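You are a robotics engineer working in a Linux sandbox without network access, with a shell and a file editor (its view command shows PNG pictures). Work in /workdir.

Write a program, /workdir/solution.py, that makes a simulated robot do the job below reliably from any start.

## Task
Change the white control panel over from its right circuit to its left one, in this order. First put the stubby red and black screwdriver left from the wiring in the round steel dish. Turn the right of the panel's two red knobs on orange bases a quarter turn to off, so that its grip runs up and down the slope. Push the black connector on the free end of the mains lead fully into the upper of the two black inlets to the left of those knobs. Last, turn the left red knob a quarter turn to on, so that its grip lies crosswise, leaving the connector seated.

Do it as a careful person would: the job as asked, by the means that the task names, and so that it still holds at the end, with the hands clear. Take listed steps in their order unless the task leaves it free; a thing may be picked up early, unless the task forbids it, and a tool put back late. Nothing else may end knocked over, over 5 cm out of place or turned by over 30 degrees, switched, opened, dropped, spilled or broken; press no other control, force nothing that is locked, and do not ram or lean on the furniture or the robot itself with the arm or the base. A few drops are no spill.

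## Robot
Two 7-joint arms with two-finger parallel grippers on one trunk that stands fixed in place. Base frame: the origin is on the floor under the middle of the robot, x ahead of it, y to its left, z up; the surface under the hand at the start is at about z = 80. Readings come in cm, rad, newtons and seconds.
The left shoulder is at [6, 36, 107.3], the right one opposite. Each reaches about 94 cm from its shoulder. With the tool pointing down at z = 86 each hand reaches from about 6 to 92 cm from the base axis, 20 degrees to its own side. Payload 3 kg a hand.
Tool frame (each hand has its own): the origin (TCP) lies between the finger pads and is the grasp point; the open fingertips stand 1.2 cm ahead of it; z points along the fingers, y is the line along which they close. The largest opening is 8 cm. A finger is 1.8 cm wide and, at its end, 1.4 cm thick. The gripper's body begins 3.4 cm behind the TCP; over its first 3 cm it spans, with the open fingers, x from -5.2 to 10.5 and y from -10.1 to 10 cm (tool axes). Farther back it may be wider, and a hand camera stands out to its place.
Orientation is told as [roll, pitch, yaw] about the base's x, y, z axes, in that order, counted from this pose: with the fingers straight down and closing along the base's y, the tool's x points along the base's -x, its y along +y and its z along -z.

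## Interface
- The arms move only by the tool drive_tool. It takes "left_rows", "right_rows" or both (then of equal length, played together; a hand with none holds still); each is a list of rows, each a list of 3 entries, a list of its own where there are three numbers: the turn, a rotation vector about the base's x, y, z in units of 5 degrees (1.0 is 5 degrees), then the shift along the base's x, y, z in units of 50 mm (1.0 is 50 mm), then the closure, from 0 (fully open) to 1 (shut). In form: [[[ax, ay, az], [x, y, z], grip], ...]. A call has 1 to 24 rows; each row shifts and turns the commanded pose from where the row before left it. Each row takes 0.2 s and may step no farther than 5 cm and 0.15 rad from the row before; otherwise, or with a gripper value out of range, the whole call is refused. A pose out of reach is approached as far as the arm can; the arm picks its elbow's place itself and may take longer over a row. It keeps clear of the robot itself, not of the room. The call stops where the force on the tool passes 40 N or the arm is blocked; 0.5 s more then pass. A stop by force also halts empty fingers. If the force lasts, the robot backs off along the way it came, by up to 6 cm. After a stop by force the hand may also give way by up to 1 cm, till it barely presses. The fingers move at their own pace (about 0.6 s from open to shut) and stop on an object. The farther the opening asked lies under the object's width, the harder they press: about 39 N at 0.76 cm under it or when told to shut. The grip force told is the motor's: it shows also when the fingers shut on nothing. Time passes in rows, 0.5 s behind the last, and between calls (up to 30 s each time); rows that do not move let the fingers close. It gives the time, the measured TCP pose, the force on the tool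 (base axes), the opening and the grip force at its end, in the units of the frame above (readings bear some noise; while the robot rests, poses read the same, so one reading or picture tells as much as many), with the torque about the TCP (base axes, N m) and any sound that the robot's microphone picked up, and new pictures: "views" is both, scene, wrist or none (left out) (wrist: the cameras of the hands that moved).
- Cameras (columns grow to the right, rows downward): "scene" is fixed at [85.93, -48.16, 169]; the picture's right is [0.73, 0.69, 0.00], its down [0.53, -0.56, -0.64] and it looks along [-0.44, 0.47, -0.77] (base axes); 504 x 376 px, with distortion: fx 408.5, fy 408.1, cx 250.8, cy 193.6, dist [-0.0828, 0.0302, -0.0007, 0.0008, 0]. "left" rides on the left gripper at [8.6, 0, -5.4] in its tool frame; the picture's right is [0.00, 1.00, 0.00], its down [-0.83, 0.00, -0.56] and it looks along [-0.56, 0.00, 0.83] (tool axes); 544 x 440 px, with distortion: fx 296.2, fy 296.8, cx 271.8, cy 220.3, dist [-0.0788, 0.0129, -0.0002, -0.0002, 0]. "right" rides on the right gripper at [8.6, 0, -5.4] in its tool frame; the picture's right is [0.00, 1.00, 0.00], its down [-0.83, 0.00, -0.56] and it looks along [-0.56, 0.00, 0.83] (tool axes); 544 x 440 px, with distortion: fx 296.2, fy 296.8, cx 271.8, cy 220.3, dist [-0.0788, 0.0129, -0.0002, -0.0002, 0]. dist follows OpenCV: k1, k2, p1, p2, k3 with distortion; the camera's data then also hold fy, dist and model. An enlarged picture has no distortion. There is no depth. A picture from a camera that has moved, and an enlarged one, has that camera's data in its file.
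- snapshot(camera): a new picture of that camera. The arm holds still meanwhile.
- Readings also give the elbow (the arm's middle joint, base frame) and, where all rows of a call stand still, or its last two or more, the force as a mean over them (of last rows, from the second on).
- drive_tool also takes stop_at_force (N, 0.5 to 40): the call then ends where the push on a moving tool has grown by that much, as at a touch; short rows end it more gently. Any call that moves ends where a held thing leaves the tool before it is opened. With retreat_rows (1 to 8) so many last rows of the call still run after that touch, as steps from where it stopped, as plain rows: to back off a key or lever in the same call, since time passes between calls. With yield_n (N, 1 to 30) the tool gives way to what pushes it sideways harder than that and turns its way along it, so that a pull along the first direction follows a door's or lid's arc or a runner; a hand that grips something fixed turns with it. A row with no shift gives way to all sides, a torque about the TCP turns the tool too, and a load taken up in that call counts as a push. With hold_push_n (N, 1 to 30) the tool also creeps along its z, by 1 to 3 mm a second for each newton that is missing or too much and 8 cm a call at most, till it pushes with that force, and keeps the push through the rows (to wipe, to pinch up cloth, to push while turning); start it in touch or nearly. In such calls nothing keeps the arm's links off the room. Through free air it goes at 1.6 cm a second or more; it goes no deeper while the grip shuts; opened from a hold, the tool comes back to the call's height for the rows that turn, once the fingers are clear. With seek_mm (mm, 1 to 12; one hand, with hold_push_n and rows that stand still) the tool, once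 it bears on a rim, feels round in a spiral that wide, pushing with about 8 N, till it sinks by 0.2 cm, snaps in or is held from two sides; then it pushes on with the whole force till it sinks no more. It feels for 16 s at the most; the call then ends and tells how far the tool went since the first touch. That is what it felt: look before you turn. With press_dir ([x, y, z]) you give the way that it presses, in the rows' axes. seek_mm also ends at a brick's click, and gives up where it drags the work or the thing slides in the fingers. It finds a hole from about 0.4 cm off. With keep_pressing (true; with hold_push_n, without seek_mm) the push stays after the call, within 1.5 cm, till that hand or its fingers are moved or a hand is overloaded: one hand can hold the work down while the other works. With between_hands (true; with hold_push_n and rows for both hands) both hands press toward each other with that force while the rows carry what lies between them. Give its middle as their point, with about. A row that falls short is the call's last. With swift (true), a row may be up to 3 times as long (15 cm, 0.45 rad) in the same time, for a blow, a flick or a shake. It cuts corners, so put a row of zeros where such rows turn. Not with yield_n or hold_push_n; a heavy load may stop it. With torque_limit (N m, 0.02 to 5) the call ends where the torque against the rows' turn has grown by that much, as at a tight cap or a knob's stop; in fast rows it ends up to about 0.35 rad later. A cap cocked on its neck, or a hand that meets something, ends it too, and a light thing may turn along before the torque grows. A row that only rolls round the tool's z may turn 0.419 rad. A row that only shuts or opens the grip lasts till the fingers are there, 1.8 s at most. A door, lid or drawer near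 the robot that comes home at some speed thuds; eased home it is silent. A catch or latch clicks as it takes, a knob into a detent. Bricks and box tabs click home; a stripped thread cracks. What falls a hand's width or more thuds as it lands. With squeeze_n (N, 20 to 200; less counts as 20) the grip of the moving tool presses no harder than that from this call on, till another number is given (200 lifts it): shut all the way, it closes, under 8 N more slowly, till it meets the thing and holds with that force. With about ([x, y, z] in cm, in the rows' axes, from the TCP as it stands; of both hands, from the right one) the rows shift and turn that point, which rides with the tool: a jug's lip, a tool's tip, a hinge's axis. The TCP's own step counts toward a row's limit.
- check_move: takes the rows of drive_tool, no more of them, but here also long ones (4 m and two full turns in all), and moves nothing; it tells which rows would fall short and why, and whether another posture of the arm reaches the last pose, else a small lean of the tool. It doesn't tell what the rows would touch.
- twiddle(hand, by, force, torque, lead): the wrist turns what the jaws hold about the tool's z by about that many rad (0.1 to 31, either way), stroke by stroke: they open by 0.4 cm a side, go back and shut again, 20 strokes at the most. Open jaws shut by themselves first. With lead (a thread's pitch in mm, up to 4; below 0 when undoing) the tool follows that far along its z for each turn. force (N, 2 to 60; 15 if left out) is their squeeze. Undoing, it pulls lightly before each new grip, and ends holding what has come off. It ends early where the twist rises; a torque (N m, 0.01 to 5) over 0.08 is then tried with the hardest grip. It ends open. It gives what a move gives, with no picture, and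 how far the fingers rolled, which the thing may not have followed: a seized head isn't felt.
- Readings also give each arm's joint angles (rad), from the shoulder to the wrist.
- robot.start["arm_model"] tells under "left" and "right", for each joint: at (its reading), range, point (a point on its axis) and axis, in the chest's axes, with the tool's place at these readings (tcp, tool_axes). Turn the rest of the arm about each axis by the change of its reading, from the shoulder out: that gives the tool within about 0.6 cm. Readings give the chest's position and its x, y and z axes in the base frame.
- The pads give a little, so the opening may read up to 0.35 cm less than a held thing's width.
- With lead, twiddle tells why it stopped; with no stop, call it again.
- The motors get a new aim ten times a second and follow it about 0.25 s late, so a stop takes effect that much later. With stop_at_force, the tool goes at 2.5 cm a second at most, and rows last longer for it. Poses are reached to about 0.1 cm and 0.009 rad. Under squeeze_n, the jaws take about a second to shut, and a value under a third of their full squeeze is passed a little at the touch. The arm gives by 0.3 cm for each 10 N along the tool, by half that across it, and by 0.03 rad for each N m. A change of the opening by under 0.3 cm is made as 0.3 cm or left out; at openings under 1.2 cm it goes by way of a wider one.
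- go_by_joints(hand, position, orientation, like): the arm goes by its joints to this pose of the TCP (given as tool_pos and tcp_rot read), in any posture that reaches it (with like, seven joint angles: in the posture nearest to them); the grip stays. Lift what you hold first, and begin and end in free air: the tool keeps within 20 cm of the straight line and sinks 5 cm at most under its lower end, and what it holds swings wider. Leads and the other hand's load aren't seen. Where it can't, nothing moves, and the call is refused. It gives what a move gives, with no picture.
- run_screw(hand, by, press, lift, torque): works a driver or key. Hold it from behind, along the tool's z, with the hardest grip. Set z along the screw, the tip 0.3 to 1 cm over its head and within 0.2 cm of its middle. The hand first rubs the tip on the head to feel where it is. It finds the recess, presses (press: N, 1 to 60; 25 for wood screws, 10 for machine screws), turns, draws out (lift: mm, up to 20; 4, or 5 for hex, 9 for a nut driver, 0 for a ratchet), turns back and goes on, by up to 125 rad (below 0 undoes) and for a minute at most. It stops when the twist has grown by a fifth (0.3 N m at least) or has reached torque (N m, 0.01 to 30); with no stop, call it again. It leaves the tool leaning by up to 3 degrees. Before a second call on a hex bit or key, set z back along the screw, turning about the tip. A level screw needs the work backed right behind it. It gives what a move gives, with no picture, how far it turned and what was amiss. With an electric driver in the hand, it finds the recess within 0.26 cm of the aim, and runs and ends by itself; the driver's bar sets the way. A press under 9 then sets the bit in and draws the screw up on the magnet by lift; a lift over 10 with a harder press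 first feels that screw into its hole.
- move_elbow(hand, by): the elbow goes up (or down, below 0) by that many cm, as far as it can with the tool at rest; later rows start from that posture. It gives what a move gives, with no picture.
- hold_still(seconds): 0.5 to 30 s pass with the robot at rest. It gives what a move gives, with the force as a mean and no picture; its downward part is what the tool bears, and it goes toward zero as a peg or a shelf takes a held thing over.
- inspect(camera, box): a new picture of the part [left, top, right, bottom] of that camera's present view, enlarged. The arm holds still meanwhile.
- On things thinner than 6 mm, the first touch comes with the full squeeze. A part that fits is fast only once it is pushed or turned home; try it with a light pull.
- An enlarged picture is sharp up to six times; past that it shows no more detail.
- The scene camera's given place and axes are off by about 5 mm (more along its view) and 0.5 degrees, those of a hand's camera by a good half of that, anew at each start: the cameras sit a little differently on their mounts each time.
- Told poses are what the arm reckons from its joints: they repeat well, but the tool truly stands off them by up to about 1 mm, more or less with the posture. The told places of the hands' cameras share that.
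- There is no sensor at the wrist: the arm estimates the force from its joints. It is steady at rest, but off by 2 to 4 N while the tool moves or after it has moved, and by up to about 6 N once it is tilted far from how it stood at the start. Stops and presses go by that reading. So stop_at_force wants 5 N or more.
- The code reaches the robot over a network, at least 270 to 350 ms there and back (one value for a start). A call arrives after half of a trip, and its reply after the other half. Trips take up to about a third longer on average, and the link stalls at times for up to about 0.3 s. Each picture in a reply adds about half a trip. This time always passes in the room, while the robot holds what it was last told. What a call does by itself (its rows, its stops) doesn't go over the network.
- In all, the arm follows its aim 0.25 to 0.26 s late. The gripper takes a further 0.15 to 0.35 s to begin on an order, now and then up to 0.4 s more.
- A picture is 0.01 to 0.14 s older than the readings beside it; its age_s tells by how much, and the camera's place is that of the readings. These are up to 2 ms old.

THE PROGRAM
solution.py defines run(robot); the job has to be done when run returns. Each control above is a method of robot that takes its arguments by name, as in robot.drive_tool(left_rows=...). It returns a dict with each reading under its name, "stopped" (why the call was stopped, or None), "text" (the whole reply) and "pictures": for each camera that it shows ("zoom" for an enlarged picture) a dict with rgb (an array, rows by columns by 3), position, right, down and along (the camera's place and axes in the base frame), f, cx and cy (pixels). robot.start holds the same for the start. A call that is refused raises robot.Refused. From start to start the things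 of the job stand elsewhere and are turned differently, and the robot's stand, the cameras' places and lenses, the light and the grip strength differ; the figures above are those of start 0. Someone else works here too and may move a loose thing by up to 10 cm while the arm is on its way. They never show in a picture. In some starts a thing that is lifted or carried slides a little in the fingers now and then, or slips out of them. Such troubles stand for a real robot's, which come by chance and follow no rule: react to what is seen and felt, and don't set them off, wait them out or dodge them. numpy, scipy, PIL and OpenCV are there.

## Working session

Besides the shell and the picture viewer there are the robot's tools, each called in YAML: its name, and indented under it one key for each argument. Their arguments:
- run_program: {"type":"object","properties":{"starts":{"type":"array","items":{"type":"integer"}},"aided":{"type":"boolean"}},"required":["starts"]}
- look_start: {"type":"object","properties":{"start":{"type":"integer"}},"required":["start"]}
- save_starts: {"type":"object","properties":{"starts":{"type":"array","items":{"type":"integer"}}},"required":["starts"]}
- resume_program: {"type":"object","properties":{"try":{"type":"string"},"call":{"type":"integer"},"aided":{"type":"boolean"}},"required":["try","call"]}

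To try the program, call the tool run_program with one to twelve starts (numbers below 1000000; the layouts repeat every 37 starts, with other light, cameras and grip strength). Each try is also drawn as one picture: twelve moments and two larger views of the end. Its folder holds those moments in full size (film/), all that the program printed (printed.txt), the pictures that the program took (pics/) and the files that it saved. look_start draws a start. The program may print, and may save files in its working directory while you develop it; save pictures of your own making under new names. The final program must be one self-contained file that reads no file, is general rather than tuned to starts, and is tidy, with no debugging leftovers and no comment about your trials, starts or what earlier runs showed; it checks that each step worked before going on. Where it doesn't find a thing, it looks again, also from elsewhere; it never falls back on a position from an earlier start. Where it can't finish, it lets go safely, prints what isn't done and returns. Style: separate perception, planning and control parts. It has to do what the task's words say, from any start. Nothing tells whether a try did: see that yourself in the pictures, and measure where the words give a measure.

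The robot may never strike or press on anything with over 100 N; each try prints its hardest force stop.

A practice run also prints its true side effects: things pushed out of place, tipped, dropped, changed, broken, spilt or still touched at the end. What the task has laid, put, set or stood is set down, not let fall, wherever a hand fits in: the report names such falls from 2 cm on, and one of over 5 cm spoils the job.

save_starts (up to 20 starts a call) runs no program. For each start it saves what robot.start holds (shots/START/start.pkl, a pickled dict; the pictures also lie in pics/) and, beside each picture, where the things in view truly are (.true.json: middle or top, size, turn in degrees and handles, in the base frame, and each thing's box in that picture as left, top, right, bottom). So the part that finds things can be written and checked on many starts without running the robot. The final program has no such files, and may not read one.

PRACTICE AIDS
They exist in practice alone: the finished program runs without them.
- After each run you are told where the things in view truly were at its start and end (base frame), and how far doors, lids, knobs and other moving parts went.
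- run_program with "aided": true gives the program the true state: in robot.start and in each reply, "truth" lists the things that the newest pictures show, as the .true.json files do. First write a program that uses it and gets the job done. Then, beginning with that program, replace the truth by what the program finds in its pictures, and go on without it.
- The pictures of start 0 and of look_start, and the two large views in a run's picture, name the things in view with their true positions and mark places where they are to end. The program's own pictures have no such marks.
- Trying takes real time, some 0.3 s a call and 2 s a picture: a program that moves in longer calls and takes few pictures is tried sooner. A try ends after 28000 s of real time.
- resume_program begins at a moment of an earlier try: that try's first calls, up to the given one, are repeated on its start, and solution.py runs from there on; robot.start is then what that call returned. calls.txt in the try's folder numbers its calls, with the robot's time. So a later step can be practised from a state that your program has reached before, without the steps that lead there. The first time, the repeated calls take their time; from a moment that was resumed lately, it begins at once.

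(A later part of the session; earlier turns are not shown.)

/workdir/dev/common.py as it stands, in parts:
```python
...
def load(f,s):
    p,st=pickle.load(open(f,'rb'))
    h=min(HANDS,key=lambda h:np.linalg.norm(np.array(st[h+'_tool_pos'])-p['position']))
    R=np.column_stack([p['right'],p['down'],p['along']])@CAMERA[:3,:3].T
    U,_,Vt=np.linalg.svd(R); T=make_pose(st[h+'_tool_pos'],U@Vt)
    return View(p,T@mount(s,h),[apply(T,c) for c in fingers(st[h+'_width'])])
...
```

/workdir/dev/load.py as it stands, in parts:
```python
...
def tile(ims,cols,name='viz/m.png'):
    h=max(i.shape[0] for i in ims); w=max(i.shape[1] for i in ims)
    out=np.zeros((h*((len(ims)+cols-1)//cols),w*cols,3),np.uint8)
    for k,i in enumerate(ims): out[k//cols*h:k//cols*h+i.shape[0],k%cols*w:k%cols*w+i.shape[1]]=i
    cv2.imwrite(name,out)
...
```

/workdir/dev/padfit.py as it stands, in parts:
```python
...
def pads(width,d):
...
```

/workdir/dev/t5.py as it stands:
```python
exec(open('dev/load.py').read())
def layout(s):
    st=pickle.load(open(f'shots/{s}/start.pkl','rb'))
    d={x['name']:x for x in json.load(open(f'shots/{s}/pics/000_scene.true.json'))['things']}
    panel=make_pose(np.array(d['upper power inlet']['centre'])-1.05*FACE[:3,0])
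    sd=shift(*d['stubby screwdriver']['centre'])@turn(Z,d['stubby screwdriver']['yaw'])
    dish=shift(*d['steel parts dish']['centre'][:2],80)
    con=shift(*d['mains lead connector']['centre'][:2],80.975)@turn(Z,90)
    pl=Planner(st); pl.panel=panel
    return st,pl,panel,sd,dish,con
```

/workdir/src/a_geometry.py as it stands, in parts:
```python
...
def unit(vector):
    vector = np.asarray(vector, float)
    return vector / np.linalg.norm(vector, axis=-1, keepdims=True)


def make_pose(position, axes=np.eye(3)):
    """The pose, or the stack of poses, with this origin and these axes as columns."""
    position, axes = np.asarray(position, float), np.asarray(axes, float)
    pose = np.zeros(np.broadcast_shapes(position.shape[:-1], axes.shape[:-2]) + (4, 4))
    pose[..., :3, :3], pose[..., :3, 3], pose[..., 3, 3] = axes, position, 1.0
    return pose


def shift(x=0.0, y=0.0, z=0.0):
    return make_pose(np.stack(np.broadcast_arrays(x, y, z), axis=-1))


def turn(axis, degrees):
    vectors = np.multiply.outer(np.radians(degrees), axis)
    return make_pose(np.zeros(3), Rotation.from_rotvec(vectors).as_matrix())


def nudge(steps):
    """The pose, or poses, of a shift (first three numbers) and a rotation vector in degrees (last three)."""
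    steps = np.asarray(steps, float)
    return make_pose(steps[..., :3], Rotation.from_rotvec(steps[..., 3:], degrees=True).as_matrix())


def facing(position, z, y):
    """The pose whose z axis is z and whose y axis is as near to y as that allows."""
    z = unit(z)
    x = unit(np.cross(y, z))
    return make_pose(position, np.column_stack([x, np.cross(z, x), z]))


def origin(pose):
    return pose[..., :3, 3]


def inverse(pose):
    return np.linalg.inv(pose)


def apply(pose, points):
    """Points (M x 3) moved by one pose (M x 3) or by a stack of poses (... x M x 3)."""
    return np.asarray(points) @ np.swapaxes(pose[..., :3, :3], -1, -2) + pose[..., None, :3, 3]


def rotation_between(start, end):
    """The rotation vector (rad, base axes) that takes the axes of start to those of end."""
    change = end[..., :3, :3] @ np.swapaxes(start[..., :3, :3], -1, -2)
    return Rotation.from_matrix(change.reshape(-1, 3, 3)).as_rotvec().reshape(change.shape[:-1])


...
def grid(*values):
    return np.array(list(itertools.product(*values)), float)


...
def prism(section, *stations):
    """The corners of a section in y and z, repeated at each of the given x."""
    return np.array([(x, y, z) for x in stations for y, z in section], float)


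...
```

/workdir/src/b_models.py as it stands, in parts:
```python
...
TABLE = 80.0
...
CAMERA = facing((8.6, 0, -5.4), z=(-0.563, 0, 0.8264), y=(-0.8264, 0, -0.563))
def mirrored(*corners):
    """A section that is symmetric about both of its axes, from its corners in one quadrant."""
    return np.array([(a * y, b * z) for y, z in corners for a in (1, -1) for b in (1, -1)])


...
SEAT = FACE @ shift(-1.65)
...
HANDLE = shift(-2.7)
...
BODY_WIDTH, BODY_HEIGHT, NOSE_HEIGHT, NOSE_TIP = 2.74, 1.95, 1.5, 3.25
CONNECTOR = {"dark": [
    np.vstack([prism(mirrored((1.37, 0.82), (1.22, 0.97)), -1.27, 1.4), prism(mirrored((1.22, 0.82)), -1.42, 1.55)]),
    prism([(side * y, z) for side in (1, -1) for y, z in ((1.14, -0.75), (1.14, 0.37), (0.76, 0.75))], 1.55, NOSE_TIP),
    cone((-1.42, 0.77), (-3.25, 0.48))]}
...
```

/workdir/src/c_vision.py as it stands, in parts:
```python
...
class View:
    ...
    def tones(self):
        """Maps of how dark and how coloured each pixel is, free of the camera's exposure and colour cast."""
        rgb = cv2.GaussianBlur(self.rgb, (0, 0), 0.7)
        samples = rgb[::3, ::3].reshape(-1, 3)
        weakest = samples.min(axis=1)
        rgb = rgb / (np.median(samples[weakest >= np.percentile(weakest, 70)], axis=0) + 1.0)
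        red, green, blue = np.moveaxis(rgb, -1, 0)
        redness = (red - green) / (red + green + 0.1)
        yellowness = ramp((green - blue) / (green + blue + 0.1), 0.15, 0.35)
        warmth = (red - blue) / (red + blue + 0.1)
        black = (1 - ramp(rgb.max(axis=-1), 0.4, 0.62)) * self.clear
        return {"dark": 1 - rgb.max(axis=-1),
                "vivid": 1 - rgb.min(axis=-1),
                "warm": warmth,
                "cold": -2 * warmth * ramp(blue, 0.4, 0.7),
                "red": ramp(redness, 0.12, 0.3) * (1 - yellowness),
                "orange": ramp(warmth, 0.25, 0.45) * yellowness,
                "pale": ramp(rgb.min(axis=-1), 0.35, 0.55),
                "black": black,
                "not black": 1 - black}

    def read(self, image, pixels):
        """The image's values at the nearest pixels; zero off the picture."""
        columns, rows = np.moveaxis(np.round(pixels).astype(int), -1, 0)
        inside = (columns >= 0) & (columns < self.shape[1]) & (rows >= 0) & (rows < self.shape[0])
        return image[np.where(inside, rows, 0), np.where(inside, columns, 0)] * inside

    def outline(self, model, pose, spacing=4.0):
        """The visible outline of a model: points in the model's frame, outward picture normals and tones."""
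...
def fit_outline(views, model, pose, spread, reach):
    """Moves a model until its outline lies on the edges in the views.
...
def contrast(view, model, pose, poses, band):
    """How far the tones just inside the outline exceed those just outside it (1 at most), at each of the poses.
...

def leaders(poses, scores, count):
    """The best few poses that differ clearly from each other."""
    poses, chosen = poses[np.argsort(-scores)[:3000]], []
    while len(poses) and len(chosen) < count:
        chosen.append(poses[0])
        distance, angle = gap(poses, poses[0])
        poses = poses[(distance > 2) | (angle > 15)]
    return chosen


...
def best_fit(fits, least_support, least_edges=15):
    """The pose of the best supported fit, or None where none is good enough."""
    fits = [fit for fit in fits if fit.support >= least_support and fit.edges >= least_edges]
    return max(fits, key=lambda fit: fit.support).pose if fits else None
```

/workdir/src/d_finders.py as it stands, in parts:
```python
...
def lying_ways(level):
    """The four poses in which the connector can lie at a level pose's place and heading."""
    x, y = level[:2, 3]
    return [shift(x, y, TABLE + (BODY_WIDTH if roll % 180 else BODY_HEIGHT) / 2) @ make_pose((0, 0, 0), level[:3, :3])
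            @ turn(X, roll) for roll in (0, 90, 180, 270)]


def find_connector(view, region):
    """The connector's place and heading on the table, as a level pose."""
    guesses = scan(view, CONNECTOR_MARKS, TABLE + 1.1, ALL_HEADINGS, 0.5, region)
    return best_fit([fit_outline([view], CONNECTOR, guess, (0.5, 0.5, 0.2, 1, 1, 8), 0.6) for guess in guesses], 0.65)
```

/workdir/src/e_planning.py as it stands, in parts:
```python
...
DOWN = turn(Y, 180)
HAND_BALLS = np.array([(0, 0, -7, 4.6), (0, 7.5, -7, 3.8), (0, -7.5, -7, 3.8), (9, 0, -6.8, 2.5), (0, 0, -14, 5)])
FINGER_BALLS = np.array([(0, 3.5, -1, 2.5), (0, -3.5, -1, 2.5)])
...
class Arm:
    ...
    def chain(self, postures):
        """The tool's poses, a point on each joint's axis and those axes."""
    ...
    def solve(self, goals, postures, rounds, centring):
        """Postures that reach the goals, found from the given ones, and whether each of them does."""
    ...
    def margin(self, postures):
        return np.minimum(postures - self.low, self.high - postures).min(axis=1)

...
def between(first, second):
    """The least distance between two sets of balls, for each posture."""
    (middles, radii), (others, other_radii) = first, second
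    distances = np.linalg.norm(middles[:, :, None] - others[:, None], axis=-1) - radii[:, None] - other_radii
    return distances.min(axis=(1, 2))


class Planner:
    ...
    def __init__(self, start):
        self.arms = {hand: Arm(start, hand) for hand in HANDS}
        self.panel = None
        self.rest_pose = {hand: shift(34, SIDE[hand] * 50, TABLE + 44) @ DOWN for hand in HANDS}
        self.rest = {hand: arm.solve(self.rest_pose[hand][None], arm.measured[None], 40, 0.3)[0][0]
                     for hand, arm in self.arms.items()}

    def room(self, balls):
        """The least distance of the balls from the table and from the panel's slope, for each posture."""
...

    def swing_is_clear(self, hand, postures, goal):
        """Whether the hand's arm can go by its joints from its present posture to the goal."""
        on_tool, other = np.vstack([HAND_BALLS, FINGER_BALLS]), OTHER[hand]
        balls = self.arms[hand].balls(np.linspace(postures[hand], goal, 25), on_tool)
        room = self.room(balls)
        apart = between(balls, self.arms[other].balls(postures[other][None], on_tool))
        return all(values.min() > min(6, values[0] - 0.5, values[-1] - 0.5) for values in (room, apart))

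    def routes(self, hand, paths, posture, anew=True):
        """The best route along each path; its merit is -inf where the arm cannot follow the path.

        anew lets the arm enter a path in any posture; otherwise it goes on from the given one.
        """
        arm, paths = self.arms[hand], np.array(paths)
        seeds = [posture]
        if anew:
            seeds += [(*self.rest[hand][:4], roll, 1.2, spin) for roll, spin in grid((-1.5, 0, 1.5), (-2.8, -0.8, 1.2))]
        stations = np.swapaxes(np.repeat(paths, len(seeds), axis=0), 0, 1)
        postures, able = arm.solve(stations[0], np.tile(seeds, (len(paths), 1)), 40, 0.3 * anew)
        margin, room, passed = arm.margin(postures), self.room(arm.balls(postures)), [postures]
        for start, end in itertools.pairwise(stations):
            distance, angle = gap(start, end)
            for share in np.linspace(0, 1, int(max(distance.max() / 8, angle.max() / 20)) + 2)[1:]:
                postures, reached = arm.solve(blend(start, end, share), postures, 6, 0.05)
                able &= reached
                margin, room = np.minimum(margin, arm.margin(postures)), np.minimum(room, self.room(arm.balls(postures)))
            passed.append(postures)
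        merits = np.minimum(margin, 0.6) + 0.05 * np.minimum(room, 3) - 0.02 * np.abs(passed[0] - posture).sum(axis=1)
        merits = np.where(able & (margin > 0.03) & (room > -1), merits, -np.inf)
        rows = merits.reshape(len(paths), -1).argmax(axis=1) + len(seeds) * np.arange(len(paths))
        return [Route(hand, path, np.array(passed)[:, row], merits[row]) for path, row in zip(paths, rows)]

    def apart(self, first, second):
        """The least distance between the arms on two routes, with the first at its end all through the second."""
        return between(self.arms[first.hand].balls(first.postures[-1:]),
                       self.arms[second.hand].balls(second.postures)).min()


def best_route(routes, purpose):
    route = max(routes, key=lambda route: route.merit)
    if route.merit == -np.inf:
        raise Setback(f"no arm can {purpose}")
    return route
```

```bash
cd /workdir && python - <<'E'
exec(open('dev/load.py').read())
out=[]
for s in range(37):
    st=pickle.load(open(f'shots/{s}/start.pkl','rb'))
    for h in HANDS:
        p=st['pictures'][h]; T=make_pose(st[h+'_tool_pos'],Rotation.from_euler('xyz',st[h+'_tcp_rot']).as_matrix()@DOWN[:3,:3])
        C=inverse(CAMERA)@inverse(T)@make_pose(p['position'],np.column_stack([p['right'],p['down'],p['along']]))
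        out.append(np.r_[origin(C),np.degrees(rotation_between(np.eye(4),C)),p['f'],*p['rgb'].shape[:2]])
out=np.array(out); print(out.min(0),out.max(0))
E
python - <<'E'
s=open('/workdir/src/b_models.py').read()
s+='''# The three slots in the nose's face show which way up the connector is.
SLOTTED_CONNECTOR = {**CONNECTOR, "hollow": [prism(mirrored((0.175, 0.275)) + middle, NOSE_TIP)
                                             for middle in ((-0.7, -0.21), (0.7, -0.21), (0, 0.23))]}
'''
open('/workdir/src/b_models.py','w').write(s)
s=open('/workdir/src/c_vision.py').read()
s=s.replace('''                "vivid":''','''                "hollow": -0.4 * np.log(rgb.max(axis=-1) + 0.08),
                "vivid":''')
s=s.replace('''def leaders(''','''def fit_near(view, model, pose, spread):
    """Fits a model that may be off by twice the spread: first roughly, over a grid, then by its outline."""
    ranges = [np.linspace(-2, 2, 9) * size if size > least else (0,) for size, least in zip(spread, [0.2] * 3 + [2] * 3)]
    guesses = pose @ nudge(grid(*ranges))
    guess = guesses[contrast(view, model, pose, guesses, 0.25).argmax()]
    return max((fit_outline([view], model, start, spread, 0.4) for start in (guess, pose)), key=lambda fit: fit.support)


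def leaders(''')
open('/workdir/src/c_vision.py','w').write(s)
s=open('/workdir/src/d_finders.py').read()
s=s.replace('''    return best_fit([fit_outline([view], CONNECTOR, guess, (0.5, 0.5, 0.2, 1, 1, 8), 0.6) for guess in guesses], 0.65)
''','''    return best_fit([fit_near(view, CONNECTOR, guess, (0.5, 0.5, 0.2, 1, 1, 6)) for guess in guesses], 0.7)


def find_lying_connector(view, level):
    """The connector's whole pose near a level one, from a close view of its nose."""
    spreads = [(0.5, 0.5, 0.15, 1, 1.5, 5), (0.5, 0.15, 0.5, 1, 5, 1.5)] * 2
    return best_fit([fit_near(view, SLOTTED_CONNECTOR, way, spread) for way, spread in zip(lying_ways(level), spreads)], 0.6)


def find_held_connector(view, expected, tool):
    """The connector's pose between the pads of a tool, in which it may have slid or pivoted."""
    if abs(tool[:3, 1] @ expected[:3, 1]) > 0.7:
        spread = (0.5, 0.15, 0.5, 1, 10, 1)
    else:
        spread = (0.5, 0.5, 0.15, 1, 1, 10)
    return best_fit([fit_near(view, CONNECTOR, expected, spread)], 0.6)


def connector_standoff(view, panel):
    """How far the connector stands out from its seat in the upper inlet."""
    seat = panel @ SEAT
    found = best_fit([fit_near(view, CONNECTOR, seat, (0.7, 0.03, 0.03, 0.5, 1, 1))], 0.5)
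    return None if found is None else -(inverse(seat) @ found)[0, 3]


FINDERS = {"screwdriver": find_screwdriver, "dish": find_dish, "connector": find_connector}
''')
open('/workdir/src/d_finders.py','w').write(s)
s=open('/workdir/src/e_planning.py').read()
a=s.index('    def swing_is_clear'); b=s.index('    def routes')
s=s[:a]+'''    def swing_clearance(self, hand, postures, goal):
        """The least clearance of the hand's arm as it goes by its joints from its present posture to the goal."""
        on_tool, other = np.vstack([HAND_BALLS, FINGER_BALLS]), OTHER[hand]
        balls = self.arms[hand].balls(np.linspace(postures[hand], goal, 25), on_tool)
        return min(self.room(balls).min(), between(balls, self.arms[other].balls(postures[other][None], on_tool)).min())

'''+s[b:]
open('/workdir/src/e_planning.py','w').write(s)
E
cat > src/f_paths.py <<'E'


# ---------------------------------------------------------------------------------------------------------------
# Planning: grips and routes for the parts of the job
# ---------------------------------------------------------------------------------------------------------------

Handover = namedtuple("Handover", "give take connector")

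HOVER = shift(z=-8)
CARRY = shift(z=6)
KNOB_GRIP_DEPTH = -3.6


def from_above(position, lean=0):
    """A grip from above that closes along y, with the hand leaning toward x and its camera on that side."""
    return make_pose(position) @ turn(Y, lean) @ facing((0, 0, 0), z=-Z, y=-Y)


def looking(target, along, right, distance):
    """The tool pose whose camera looks at the target from that distance."""
    along = unit(along)
    return facing(target - distance * along, z=along, y=np.cross(along, right)) @ inverse(CAMERA)


def picking_path(grip):
    """From high above to a look at the thing, to the grip and up again."""
    return [shift(z=12) @ grip @ HOVER, grip @ HOVER, grip, CARRY @ grip]


def plan_look(planner, postures, hands, target, along, distance):
    poses = [looking(target, along, turn(unit(along), roll)[:3, :3] @ Y, distance) for roll in (0, 45, -45, 90, -90)]
    routes = [route._replace(merit=route.merit - 0.1 * np.radians(gap(route.path[0], poses[0])[1]))
              for hand in hands for route in planner.routes(hand, [[pose] for pose in poses], postures[hand])]
    return best_route(routes, "look there")


def survey_spots(panel):
    """Places on the table to look at from above; the first two together show most of it."""
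    return apply(panel, [(x, y, TABLE - panel[2, 3])
                         for x, y in ((-44, 18), (-44, -22), (-33, 0), (-33, 38), (-52, 0), (-35, -35), (-52, 30))])


def screwdriver_grip(screwdriver, flip):
    return screwdriver @ HANDLE @ turn(Z, flip) @ from_above((0, 0, 0.25))


def placing_paths(grip, screwdriver, dish):
    """Paths that lay the gripped screwdriver in the middle of the dish, at several headings."""
    places = shift(*(origin(dish) - origin(screwdriver))[:2]) @ screwdriver @ turn(Z, np.arange(-120, 121, 30))
    return [[CARRY @ pose, pose, shift(z=12) @ pose] for pose in places @ inverse(screwdriver) @ grip]


def plan_stowing(planner, postures, screwdriver, dish):
    grips = [screwdriver_grip(screwdriver, flip) for flip in (0, 180)]
    paths = [picking_path(grip) + placing for grip in grips for placing in placing_paths(grip, screwdriver, dish)]
    routes = [route._replace(merit=route.merit - 0.001 * gap(route.path[2], route.path[-1])[1])
              for hand in HANDS for route in planner.routes(hand, paths, postures[hand])]
    return best_route(routes, "take the screwdriver to the dish")


def knob_grip(knob, angle, depth):
    """The grip on a knob at that angle; the hand's camera stays above and to the right, away from the inlets."""
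    return knob @ turn(X, angle) @ facing((depth, 0, 0), z=X, y=-Y)


def plan_turning(planner, postures, knob, start, end):
    path = [knob_grip(knob, angle, depth) for angle, depth in
            ((start, -20), (start, -11), (start, KNOB_GRIP_DEPTH), (end, KNOB_GRIP_DEPTH), (end, -16))]
    return best_route([planner.routes(hand, [path], postures[hand])[0] for hand in HANDS], "turn the knob")


def level_frame(connector):
    """The frame with the connector's origin and heading and with z straight up."""
    return facing(origin(connector), z=Z, y=np.cross(Z, connector[:3, 0]))


def giving_grip(connector):
    """The grip on the lying connector that leaves its rear free for the other hand, and the width between the pads."""
    if abs(connector[2, 2]) > 0.7:
        return level_frame(connector) @ from_above((1.2, 0, 0.58), 25), BODY_WIDTH
    return level_frame(connector) @ from_above((2.7, 0, 0.5), 15), NOSE_HEIGHT


def plugging_grip(hand):
    """The grip from behind, in the connector's frame, that keeps the hand clear of the panel's controls."""
    return shift(-0.8) @ turn(Z, -25 * SIDE[hand]) @ facing((0, 0, 0), z=X, y=-SIDE[hand] * Z)


def taking_path(hand, connector):
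    """From a look at the held connector from aside, against the table, to the grip on its rear."""
    grip = connector @ plugging_grip(hand)
    along = level_frame(connector)[:3, :3] @ (0.55, -0.6 * SIDE[hand], -0.6)
    return [looking(origin(connector), along, grip[:3, 1], 26), grip @ shift(z=-10), grip]


def handover_places(panel, giver, upright):
    """Poses in free air for the connector's level frame, each with the cost of preferring it."""
    rolls, pitches = ((0,), (20,)) if upright else ((0, 45, -45, 90, -90), (20, 45))
    options = grid((-26, -33), (-10, 0, 10), (15, 35, 55, 75), pitches, rolls)
    x, y, heading, pitch, roll = options.T
    places = (shift(panel[0, 3] + x, panel[1, 3] / 2 + y, TABLE + 19) @ turn(Z, SIDE[giver] * heading)
              @ turn(Y, pitch) @ turn(X, roll))
    return places, 0.002 * np.abs(heading - 55)


def plan_handover(planner, postures, connector, givers, anew=True):
    """Routes on which one hand picks the connector up and the other takes it over and can plug it in."""
    (grip, _), seat, plans = giving_grip(connector), planner.panel @ SEAT, []
    for giver in givers:
        taker, start = OTHER[giver], picking_path(grip)[0 if anew else 1:]
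        places, costs = handover_places(planner.panel, giver, connector[2, 2] > 0.7)
        moves = places @ inverse(level_frame(connector))
        gives = planner.routes(giver, [start + [move @ grip] for move in moves], postures[giver], anew)
        able = [index for index, give in enumerate(gives) if give.merit > -np.inf]
        if not able:
            continue
        plugging = [seat @ shift(-12) @ plugging_grip(taker), seat @ plugging_grip(taker)]
        takes = planner.routes(taker, [taking_path(taker, moves[index] @ connector) + plugging for index in able],
                               postures[taker])
        plans += [(gives[index].merit + take.merit - costs[index], Handover(gives[index], take, moves[index] @ connector))
                  for index, take in zip(able, takes) if take.merit > -np.inf and planner.apart(gives[index], take, 3) > 0]
    return max(plans, key=lambda plan: plan[0])[1] if plans else None


def plan_fetching(planner, postures, connector, obstacles):
    """A route that moves the lying connector to a free place from which the other hand can pick it up."""
    level, (grip, _), panel = level_frame(connector), giving_grip(connector), planner.panel
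    x, y, heading = grid((-29, -36), (-10, 0, 10, 20), range(-90, 91, 30)).T
    places = shift(panel[0, 3] + x, y, level[2, 3]) @ turn(Z, heading)
    grips = [place @ inverse(level) @ grip for place in places
             if all(gap(place, obstacle)[0] > 20 for obstacle in obstacles)]
    routes = []
    for hand in HANDS:
        fetches = planner.routes(hand, [picking_path(grip) + [CARRY @ end, end] for end in grips], postures[hand])
        picks = planner.routes(OTHER[hand], [picking_path(end) for end in grips], postures[OTHER[hand]])
        routes += [fetch._replace(merit=min(fetch.merit, pick.merit)) for fetch, pick in zip(fetches, picks)]
    return best_route(routes, "reach the connector")
E
python - <<'E'
s=open('/workdir/src/e_planning.py').read()
a=s.index('    def apart('); b=s.index('def best_route')
s=s[:a]+'''    def apart(self, waiting, coming, stations):
        """The least distance from an arm at its route's end to the other arm at its route's first stations."""
        return between(self.arms[waiting.hand].balls(waiting.postures[-1:]),
                       self.arms[coming.hand].balls(coming.postures[:stations])).min()


'''+s[b:]
open('/workdir/src/e_planning.py','w').write(s)
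E
cat > dev/t7.py <<'E'
exec(open('dev/t5.py').read())
seen=set()
for s in range(37):
    st,pl,panel,sd,dish,con=layout(s)
    t0=time.time(); r=plan_stowing(pl,pl.rest,sd,dish); line=f'{s} stow {r.hand} {r.merit:.2f} turn {gap(r.path[2],r.path[-1])[1]:.0f} swing {pl.swing_clearance(r.hand,pl.rest,r.postures[0]):.0f} {time.time()-t0:.1f}s'
    key=tuple(origin(panel)[:2].round().tolist())
    if key not in seen:
        seen.add(key)
        for k,way in enumerate(lying_ways(con)):
            if k and s not in (0,2,3,16): continue
            t0=time.time(); h=plan_handover(pl,pl.rest,way,HANDS if k==0 else ['left'],k==0 or True)
            if h is None and k==0:
                f=plan_fetching(pl,pl.rest,way,[dish]); way=f.path[-1]@inverse(f.path[2])@way; line+=f'\n    fetch {f.hand} {f.merit:.2f} {origin(way)} {heading(way):.0f}'
                h=plan_handover(pl,pl.rest,way,HANDS)
            line+=f'\n    {key} way {k} '+('none' if h is None else f'{h.give.hand} {h.give.merit:.2f} {h.take.merit:.2f} {origin(h.connector)} {heading(h.connector):.0f} top {h.connector[:3,2]} apart {pl.apart(h.give,h.take,1):.1f} {pl.apart(h.give,h.take,3):.1f}')+f' {time.time()-t0:.1f}s'
    print(line,flush=True)
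E
python dev/t7.py
```

```text
[ -0.21  -0.23  -0.1   -0.07  -0.14  -0.14 296.2  440.   544.  ] [  0.22   0.12   0.14   0.2    0.12   0.14 296.2  440.   544.  ]
0 stow left 0.69 turn 0 swing 20 0.5s
    (77.0, -5.0) way 0 left 0.41 0.54 [50.67  7.55 99.  ] 55 top [0.2  0.28 0.94] apart 10.9 2.3 1.0s
    (77.0, -5.0) way 1 left 0.39 0.53 [50.67  7.55 99.  ] 55 top [0.87 0.   0.5 ] apart 21.0 6.3 5.2s
    (77.0, -5.0) way 2 left 0.41 0.29 [43.67  7.55 99.  ] 15 top [-0.42  0.62 -0.66] apart 3.4 2.3 4.1s
    (77.0, -5.0) way 3 left 0.39 0.59 [50.67 -2.45 99.  ] 55 top [-0.82  0.57 -0.  ] apart 13.8 2.3 3.6s
1 stow left 0.62 turn 0 swing 20 0.5s
    (77.0, 0.0) way 0 left 0.42 0.57 [50.67 10.05 99.  ] 55 top [0.2  0.28 0.94] apart 10.9 2.3 0.8s
2 stow left 0.53 turn 0 swing 20 0.6s
    (82.0, 5.0) way 0 left 0.59 0.57 [48.67 12.55 99.  ] 55 top [0.2  0.28 0.94] apart 10.9 2.3 1.1s
    (82.0, 5.0) way 1 left 0.57 0.57 [55.67  2.55 99.  ] 55 top [0.87 0.   0.5 ] apart 21.0 6.3 5.5s
    (82.0, 5.0) way 2 left 0.47 0.15 [55.67 12.55 99.  ] 55 top [-0.72  0.21 -0.66] apart 9.7 2.3 5.3s
    (82.0, 5.0) way 3 left 0.57 0.59 [48.67  2.55 99.  ] 55 top [-0.82  0.57 -0.  ] apart 13.8 2.3 5.6s
3 stow left 0.67 turn 0 swing 20 0.8s
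    (87.0, 10.0) way 0 left 0.59 0.38 [53.67 -4.95 99.  ] 55 top [0.2  0.28 0.94] apart 10.9 2.3 1.1s
    (87.0, 10.0) way 1 left 0.60 0.35 [60.67 -4.95 99.  ] 55 top [ 0.82 -0.57  0.  ] apart 18.8 6.3 6.8s
    (87.0, 10.0) way 2 left 0.59 0.07 [53.67 15.05 99.  ] 55 top [-0.72  0.21 -0.66] apart 9.1 2.3 6.4s
    (87.0, 10.0) way 3 left 0.60 0.38 [53.67 -4.95 99.  ] 55 top [-0.82  0.57 -0.  ] apart 13.8 2.3 6.2s
4 stow right 0.62 turn 30 swing 19 0.7s
5 stow right 0.53 turn 30 swing 20 0.8s
6 stow left 0.67 turn 0 swing 18 0.9s
    (82.0, 0.0) way 0 left 0.57 0.57 [55.67  0.05 99.  ] 55 top [0.2  0.28 0.94] apart 10.9 2.3 1.4sTraceback (most recent call last):
  File "/workdir/dev/t7.py", line 5, in <module>
    t0=time.time(); r=plan_stowing(pl,pl.rest,sd,dish); line=f'{s} stow {r.hand} {r.merit:.2f} turn {gap(r.path[2],r.path[-1])[1]:.0f} swing {pl.swing_clearance(r.hand,pl.rest,r.postures[0]):.0f} {time.time()-t0:.1f}s'
                      ~~~~~~~~~~~~^^^^^^^^^^^^^^^^^^^^
  File "<string>", line 58, in plan_stowing
  File "<string>", line 132, in best_route
Setback: no arm can take the screwdriver to the dish
```

```bash
cd /workdir && cat > dev/t8.py <<'E'
exec(open('dev/t5.py').read())
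st,pl,panel,sd,dish,con=layout(7)
for h in HANDS:
  for flip in (0,180):
    g=screwdriver_grip(sd,flip)
    for n in (1,2,3,4):
        r=pl.routes(h,[picking_path(g)[:n]],pl.rest[h])[0]
        print(h,flip,n,round(r.merit,2),r.postures[-1],pl.room(pl.arms[h].balls(r.postures[-1:])))
E
python dev/t8.py
```

```text
left 0 1 0.13 [-0.88 -1.19  0.67  2.96  0.63  1.33  0.93] [24.25]
left 0 2 -inf [-0.8  -0.83  0.9   3.04  0.89  0.84  0.91] [14.92]
left 0 3 -inf [-1.1  -0.23  1.23  3.04  1.03  0.26  0.8 ] [5.24]
left 0 4 -inf [-0.89 -0.76  1.04  3.04  1.02  0.77  0.84] [12.36]
left 180 1 0.15 [ 0.38 -1.16 -0.62  2.97 -0.59  1.3  -1.17] [24.25]
left 180 2 -inf [ 0.17 -0.73 -0.64  3.04 -0.65  0.72 -1.27] [16.57]
left 180 3 -inf [ 0.33 -0.17 -0.82  3.04 -0.76  0.19 -1.19] [6.4]
left 180 4 -inf [ 0.26 -0.65 -0.79  3.04 -0.79  0.65 -1.19] [13.84]
right 0 1 -inf [ 1.26  1.23  0.04  0.5  -0.04  1.67 -0.43] [12.15]
right 0 2 -inf [ 1.26  1.31  0.03  0.5  -0.03  1.43 -0.42] [7.11]
right 0 3 -inf [ 1.26  1.43  0.02  0.5  -0.02  1.33 -0.43] [-1.25]
right 0 4 -inf [ 1.26  1.34  0.02  0.5  -0.02  1.4  -0.43] [5.47]
right 180 1 -inf [ 1.33  1.23 -0.48  0.5   0.5   1.65  2.08] [14.27]
right 180 2 -inf [ 1.42  1.34 -0.67  0.5   0.67  1.45  2.08] [9.26]
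right 180 3 -inf [ 1.43  1.48 -0.77  0.5   0.8   1.37  2.08] [0.91]
right 180 4 -inf [ 1.45  1.4  -0.84  0.5   0.85  1.45  2.08] [7.74]
```

```bash
cd /workdir && cat > dev/t8.py <<'E'
exec(open('dev/t5.py').read())
rng=np.random.default_rng(0)
st,pl,panel,sd,dish,con=layout(7)
arm=pl.arms['left']
for flip in (0,180):
  for roll,lean in ((0,0),(8,0),(-8,0),(0,15),(0,-15)):
    g=sd@HANDLE@turn(X,roll)@turn(Z,flip)@from_above((0,0,.25),lean)
    for goal in (g,g@HOVER):
        q,ok=arm.solve(np.tile(goal,(300,1,1)),rng.uniform(arm.low,arm.high,(300,7)),80,0.3)
        m=np.where(ok,arm.margin(q),-1); i=np.argmax(m)
        print(flip,roll,lean,q[i],round(m[i],2),arm.chain(q[i:i+1])[1][0,3],pl.room(arm.balls(q[i:i+1])))
E
python dev/t8.py
```

```text
0 0 0 [ 0.54  0.28 -0.95  2.7  -2.44 -0.36 -2.52] 0.22 [ 20.87  34.97 136.37] [4.25]
0 0 0 [ 1.16 -0.17 -1.28  2.65  2.84 -0.56 -1.3 ] 0.01 [ 12.1   41.78 138.87] [12.25]
0 8 0 [ 0.16  0.1  -0.68  2.83 -2.32 -0.15 -2.77] 0.2 [ 16.09  39.58 138.16] [3.93]
0 8 0 [-1.27 -0.3   0.8   2.82 -2.54 -0.47 -2.45] 0.1 [ 10.53  30.59 139.2 ] [11.86]
0 -8 0 [ 0.56  0.43 -0.93  2.59 -2.49 -0.52 -2.4 ] 0.05 [ 24.36  32.27 134.06] [3.94]
0 -8 0 [-0.88 -0.65  0.87  3.01  0.65  0.85  1.03] 0.03 [  1.49  20.6  135.77] [11.86]
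0 0 15 [-0.09  0.25  0.33  2.74  2.23 -0.41 -0.33] 0.16 [ 21.48  34.73 136.04] [3.59]
0 0 15 [ 0.89 -1.09 -1.17  3.04 -1.29  1.34 -3.65] -1.0 [ -4.85  61.38 124.75] [11.74]
0 0 -15 [-0.38  0.28 -0.25  2.67 -2.39 -0.44 -2.79] 0.13 [ 20.41  43.92 135.52] [4.01]
0 0 -15 [ 0.47 -1.5  -1.3   3.03 -1.25  1.34 -3.65] -1.0 [-18.32  57.35 111.73] [16.05]
180 0 0 [ 0.58  0.29 -1.01  2.71 -2.39 -0.36  0.56] 0.21 [ 20.97  34.52 136.3 ] [4.25]
180 0 0 [-1.59 -0.15  1.27  2.65 -2.86 -0.56  1.13] 0.0 [ 13.9   33.79 138.92] [12.25]
180 8 0 [ 0.29  0.09 -0.85  2.88 -2.13 -0.15  0.13] 0.16 [ 15.53  39.63 138.33] [3.91]
180 8 0 [-1.32 -0.32  0.84  2.82 -2.5  -0.49  0.63] 0.09 [ 10.78  29.94 139.05] [11.86]
180 -8 0 [-0.61  0.32  0.49  2.55  2.8  -0.47  1.88] 0.06 [ 22.1   42.58 134.94] [3.94]
180 -8 0 [ 0.41 -0.62 -0.8   3.01 -0.62  0.84 -1.23] 0.02 [ -4.11  46.78 136.43] [11.86]
180 0 15 [-0.19  0.29 -0.45  2.69 -2.29 -0.48  0.24] 0.1 [ 21.15  42.62 135.47] [3.59]
180 0 15 [ 0.52  1.73 -1.3   2.67 -0.65  3.12 -0.02] -1.0 [ 36.7   27.44 100.19] [11.39]
180 0 -15 [-0.48  0.3   0.73  2.78  2.03 -0.5  -3.28] 0.08 [ 21.89  38.09 135.76] [4.01]
180 0 -15 [-0.54 -0.77  0.88  3.04  0.51  0.69 -1.72] -1.0 [ -6.44  21.08 133.58] [15.67]
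```

```bash
cd /workdir && cat > dev/t8.py <<'E'
exec(open('dev/t5.py').read())
st,pl,panel,sd,dish,con=layout(7)
for h in HANDS:
 for flip in (0,180):
  for roll,lean in ((-12,0),(-16,0),(-20,0),(-25,0),(0,-15),(0,-25),(0,15)):
    g=sd@HANDLE@turn(X,roll)@turn(Z,flip)@from_above((0,0,.25+abs(roll)*.025),lean)
    r=pl.routes(h,[[g@shift(z=-20),g@HOVER,g]],pl.rest[h])[0]
    if r.merit>-9: print(h,flip,roll,lean,round(r.merit,2),r.postures[1],r.postures[2],pl.room(pl.arms[h].balls(r.postures[-1:])),between(pl.arms[h].balls(r.postures),pl.arms[OTHER[h]].balls(pl.rest[OTHER[h]][None])).min())
E
python dev/t8.py
```

```text
left 0 -16 0 0.12 [-0.62 -0.39  0.48  2.91  0.2   0.87  1.34] [-0.72 -0.12  0.55  2.99  0.09  0.54  1.43] [3.09] 58.73890320133994
left 0 -20 0 0.15 [-0.59 -0.31  0.42  2.85  0.12  0.93  1.4 ] [-0.65 -0.08  0.46  2.94  0.02  0.62  1.48] [2.52] 61.66651073635829
left 0 -25 0 0.18 [-0.51 -0.21  0.33  2.76  0.04  1.01  1.46] [-0.54 -0.04  0.34  2.88 -0.03  0.73  1.52] [1.77] 64.99241076389957
left 180 -16 0 0.15 [-0.15 -0.35 -0.06  2.91 -0.06  0.86 -1.61] [-0.15 -0.11 -0.07  2.99 -0.07  0.54 -1.61] [3.09] 66.01573985276735
left 180 -20 0 0.17 [-0.11 -0.28 -0.09  2.85 -0.07  0.93 -1.6 ] [-0.11 -0.08 -0.1   2.94 -0.07  0.63 -1.6 ] [2.52] 67.43120280611286
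left 180 -25 0 0.2 [-0.07 -0.2  -0.13  2.76 -0.07  1.01 -1.59] [-0.07 -0.03 -0.14  2.88 -0.06  0.73 -1.6 ] [1.77] 68.73071989859982
right 0 0 15 0.64 [ 1.04  0.89  0.28  1.28 -0.14  0.77 -0.41] [ 1.08  1.1   0.26  1.1  -0.15  0.73 -0.41] [3.59] 2.925871633000358
right 180 0 -15 0.31 [ 0.71  1.06  0.81  1.24 -0.73  0.89 -3.29] [ 0.82  1.25  0.75  1.06 -0.76  0.85 -3.32] [4.01] 2.9258716769588036
right 180 0 -25 0.27 [ 0.58  1.02  0.84  1.46 -0.78  0.6  -3.26] [ 0.72  1.22  0.77  1.23 -0.81  0.59 -3.28] [3.59] 10.774183931688523
```

```bash
cd /workdir && python - <<'E'
s=open('/workdir/src/e_planning.py').read()
s=s.replace("shift(34, SIDE[hand] * 50, TABLE + 44)","shift(34, SIDE[hand] * 57, TABLE + 44)")
s=s.replace('''        margin, room, passed = arm.margin(postures), self.room(arm.balls(postures)), [postures]
''','''        margin, room, passed = arm.margin(postures), self.room(arm.balls(postures)), [postures]
        resting = self.arms[OTHER[hand]].balls(self.rest[OTHER[hand]][None])
''')
s=s.replace('''                able &= reached
                margin, room = np.minimum(margin, arm.margin(postures)), np.minimum(room, self.room(arm.balls(postures)))
''','''                balls = arm.balls(postures)
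                able &= reached & (between(balls, resting) > 3)
                margin, room = np.minimum(margin, arm.margin(postures)), np.minimum(room, self.room(balls))
''')
open('/workdir/src/e_planning.py','w').write(s)
s=open('/workdir/src/f_paths.py').read()
s=s.replace('''def screwdriver_grip(screwdriver, flip):
    return screwdriver @ HANDLE @ turn(Z, flip) @ from_above((0, 0, 0.25))


''','')
a=s.index('def plan_stowing'); b=s.index('def knob_grip')
s=s[:a]+'''def plan_stowing(planner, postures, screwdriver, dish):
    """The route that takes the screwdriver by its handle to the dish; the hand leans only where it has to."""
    routes = []
    for hand, flip, lean in itertools.product(HANDS, (0, 180), (0, -15)):
        grip = screwdriver @ HANDLE @ turn(Z, flip) @ from_above((0, 0, 0.25), lean)
        paths = [picking_path(grip) + placing for placing in placing_paths(grip, screwdriver, dish)]
        routes += [route._replace(merit=route.merit - 0.02 * abs(lean) - 0.001 * gap(grip, route.path[-1])[1])
                   for route in planner.routes(hand, paths, postures[hand])]
    return best_route(routes, "take the screwdriver to the dish")


'''+s[b:]
open('/workdir/src/f_paths.py','w').write(s)
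E
python dev/t7.py 2>&1 | cut -c1-150
```

```text
0 stow left 0.68 turn 0 swing 20 1.5s
    (77.0, -5.0) way 0 left 0.41 0.54 [50.67  7.55 99.  ] 55 top [0.2  0.28 0.94] apart 10.9 2.3 0.9s
    (77.0, -5.0) way 1 left 0.39 0.53 [50.67  7.55 99.  ] 55 top [0.87 0.   0.5 ] apart 21.0 6.3 6.5s
    (77.0, -5.0) way 2 left 0.41 0.28 [43.67  7.55 99.  ] 15 top [-0.42  0.62 -0.66] apart 3.3 2.3 4.3s
    (77.0, -5.0) way 3 left 0.39 0.59 [50.67 -2.45 99.  ] 55 top [-0.82  0.57 -0.  ] apart 13.8 2.3 4.8s
1 stow left 0.62 turn 0 swing 20 1.5s
    (77.0, 0.0) way 0 left 0.42 0.57 [50.67 10.05 99.  ] 55 top [0.2  0.28 0.94] apart 10.9 2.3 1.0s
2 stow left 0.53 turn 0 swing 20 2.1s
    (82.0, 5.0) way 0 left 0.59 0.57 [48.67 12.55 99.  ] 55 top [0.2  0.28 0.94] apart 10.9 2.3 1.7s
    (82.0, 5.0) way 1 left 0.57 0.56 [55.67  2.55 99.  ] 55 top [0.87 0.   0.5 ] apart 21.0 6.3 9.1s
    (82.0, 5.0) way 2 left 0.35 0.15 [55.67 -7.45 99.  ] 75 top [ 0.62 -0.42 -0.66] apart 19.3 2.3 6.4s
    (82.0, 5.0) way 3 left 0.57 0.59 [48.67  2.55 99.  ] 55 top [-0.82  0.57 -0.  ] apart 13.8 2.3 6.0s
3 stow left 0.67 turn 0 swing 20 2.1s
    (87.0, 10.0) way 0 left 0.59 0.37 [53.67 -4.95 99.  ] 55 top [0.2  0.28 0.94] apart 10.9 2.3 1.2s
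    (87.0, 10.0) way 1 left 0.60 0.35 [60.67 -4.95 99.  ] 55 top [ 0.82 -0.57  0.  ] apart 18.8 6.3 6.3s
    (87.0, 10.0) way 2 left 0.59 0.05 [53.67 15.05 99.  ] 55 top [-0.72  0.21 -0.66] apart 9.0 2.3 5.9s
    (87.0, 10.0) way 3 left 0.60 0.39 [53.67 -4.95 99.  ] 55 top [-0.82  0.57 -0.  ] apart 13.8 2.3 6.9s
4 stow right 0.62 turn 30 swing 20 2.7s
5 stow right 0.53 turn 30 swing 19 2.5s
6 stow left 0.67 turn 0 swing 18 2.4s
    (82.0, 0.0) way 0 left 0.58 0.56 [55.67  0.05 99.  ] 55 top [0.2  0.28 0.94] apart 10.9 2.3 1.8s
7 stow right -0.07 turn 60 swing 7 1.8s
    fetch left 0.49 [45.67 20.   80.97] -30
    (82.0, 25.0) way 0 right 0.55 0.57 [55.67 12.55 99.  ] -55 top [ 0.2  -0.28  0.94] apart 10.9 2.3 4.4s
8 stow left 0.67 turn 0 swing 20 1.7s
9 stow left 0.68 turn 0 swing 20 3.3s
10 stow left 0.67 turn 0 swing 20 2.2s
11 stow left 0.67 turn 0 swing 19 2.0s
    (82.0, -5.0) way 0 left 0.56 0.57 [ 55.67 -12.45  99.  ] 55 top [0.2  0.28 0.94] apart 10.9 2.3 1.3s
12 stow left 0.67 turn 0 swing 20 1.5s
13 stow right 0.43 turn 60 swing 20 2.7s
14 stow right 0.12 turn 0 swing 20 2.3s
15 stow right 0.44 turn 0 swing 20 1.7s
16 stow left 0.57 turn 30 swing 20 1.8s
    (92.0, -15.0) way 0 left 0.58 0.55 [58.67  2.55 99.  ] 35 top [0.28 0.2  0.94] apart 10.9 2.3 1.2s
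    (92.0, -15.0) way 1 left 0.59 0.56 [58.67 -7.45 99.  ] 55 top [0.87 0.   0.5 ] apart 21.0 6.3 7.4s
    (92.0, -15.0) way 2 left 0.58 0.13 [ 58.67 -17.45  99.  ] 55 top [ 0.44 -0.6  -0.66] apart 19.3 2.3 6.2s
    (92.0, -15.0) way 3 left 0.60 0.58 [ 58.67 -17.45  99.  ] 55 top [-0.82  0.57 -0.  ] apart 13.8 2.3 7.8s
17 stow left 0.64 turn 0 swing 20 2.1s
    (87.0, 0.0) way 0 left 0.59 0.56 [53.67 10.05 99.  ] 55 top [0.2  0.28 0.94] apart 10.9 2.3 1.8s
18 stow left 0.64 turn 0 swing 20 2.1s
19 stow left 0.69 turn 0 swing 18 2.9s
20 stow right 0.34 turn 0 swing 20 3.0s
21 stow right 0.27 turn 0 swing 20 3.2s
22 stow left 0.51 turn 0 swing 18 3.0s
23 stow left 0.69 turn 0 swing 20 2.0s
    (77.0, 10.0) way 0 left 0.47 0.54 [50.67 15.05 99.  ] 55 top [0.2  0.28 0.94] apart 10.9 2.3 1.2s
24 stow left 0.44 turn 0 swing 20 3.3s
25 stow left 0.67 turn 0 swing 20 2.4s
26 stow right 0.29 turn 120 swing 20 2.4s
    (77.0, 5.0) way 0 left 0.43 0.56 [50.67 12.55 99.  ] 55 top [0.2  0.28 0.94] apart 10.9 2.3 1.5s
27 stow left 0.50 turn 120 swing 20 2.0s
28 stow right 0.44 turn 0 swing 20 2.4s
29 stow right 0.54 turn 90 swing 20 2.0s
30 stow left 0.52 turn 120 swing 20 2.0s
31 stow left 0.36 turn 0 swing 20 1.7s
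32 stow left 0.46 turn 0 swing 20 1.6s
33 stow left 0.69 turn 0 swing 20 1.8s
34 stow right 0.31 turn 90 swing 20 1.9s
35 stow right 0.40 turn 0 swing 20 2.3s
36 stow left 0.53 turn 0 swing 20 2.0s
```

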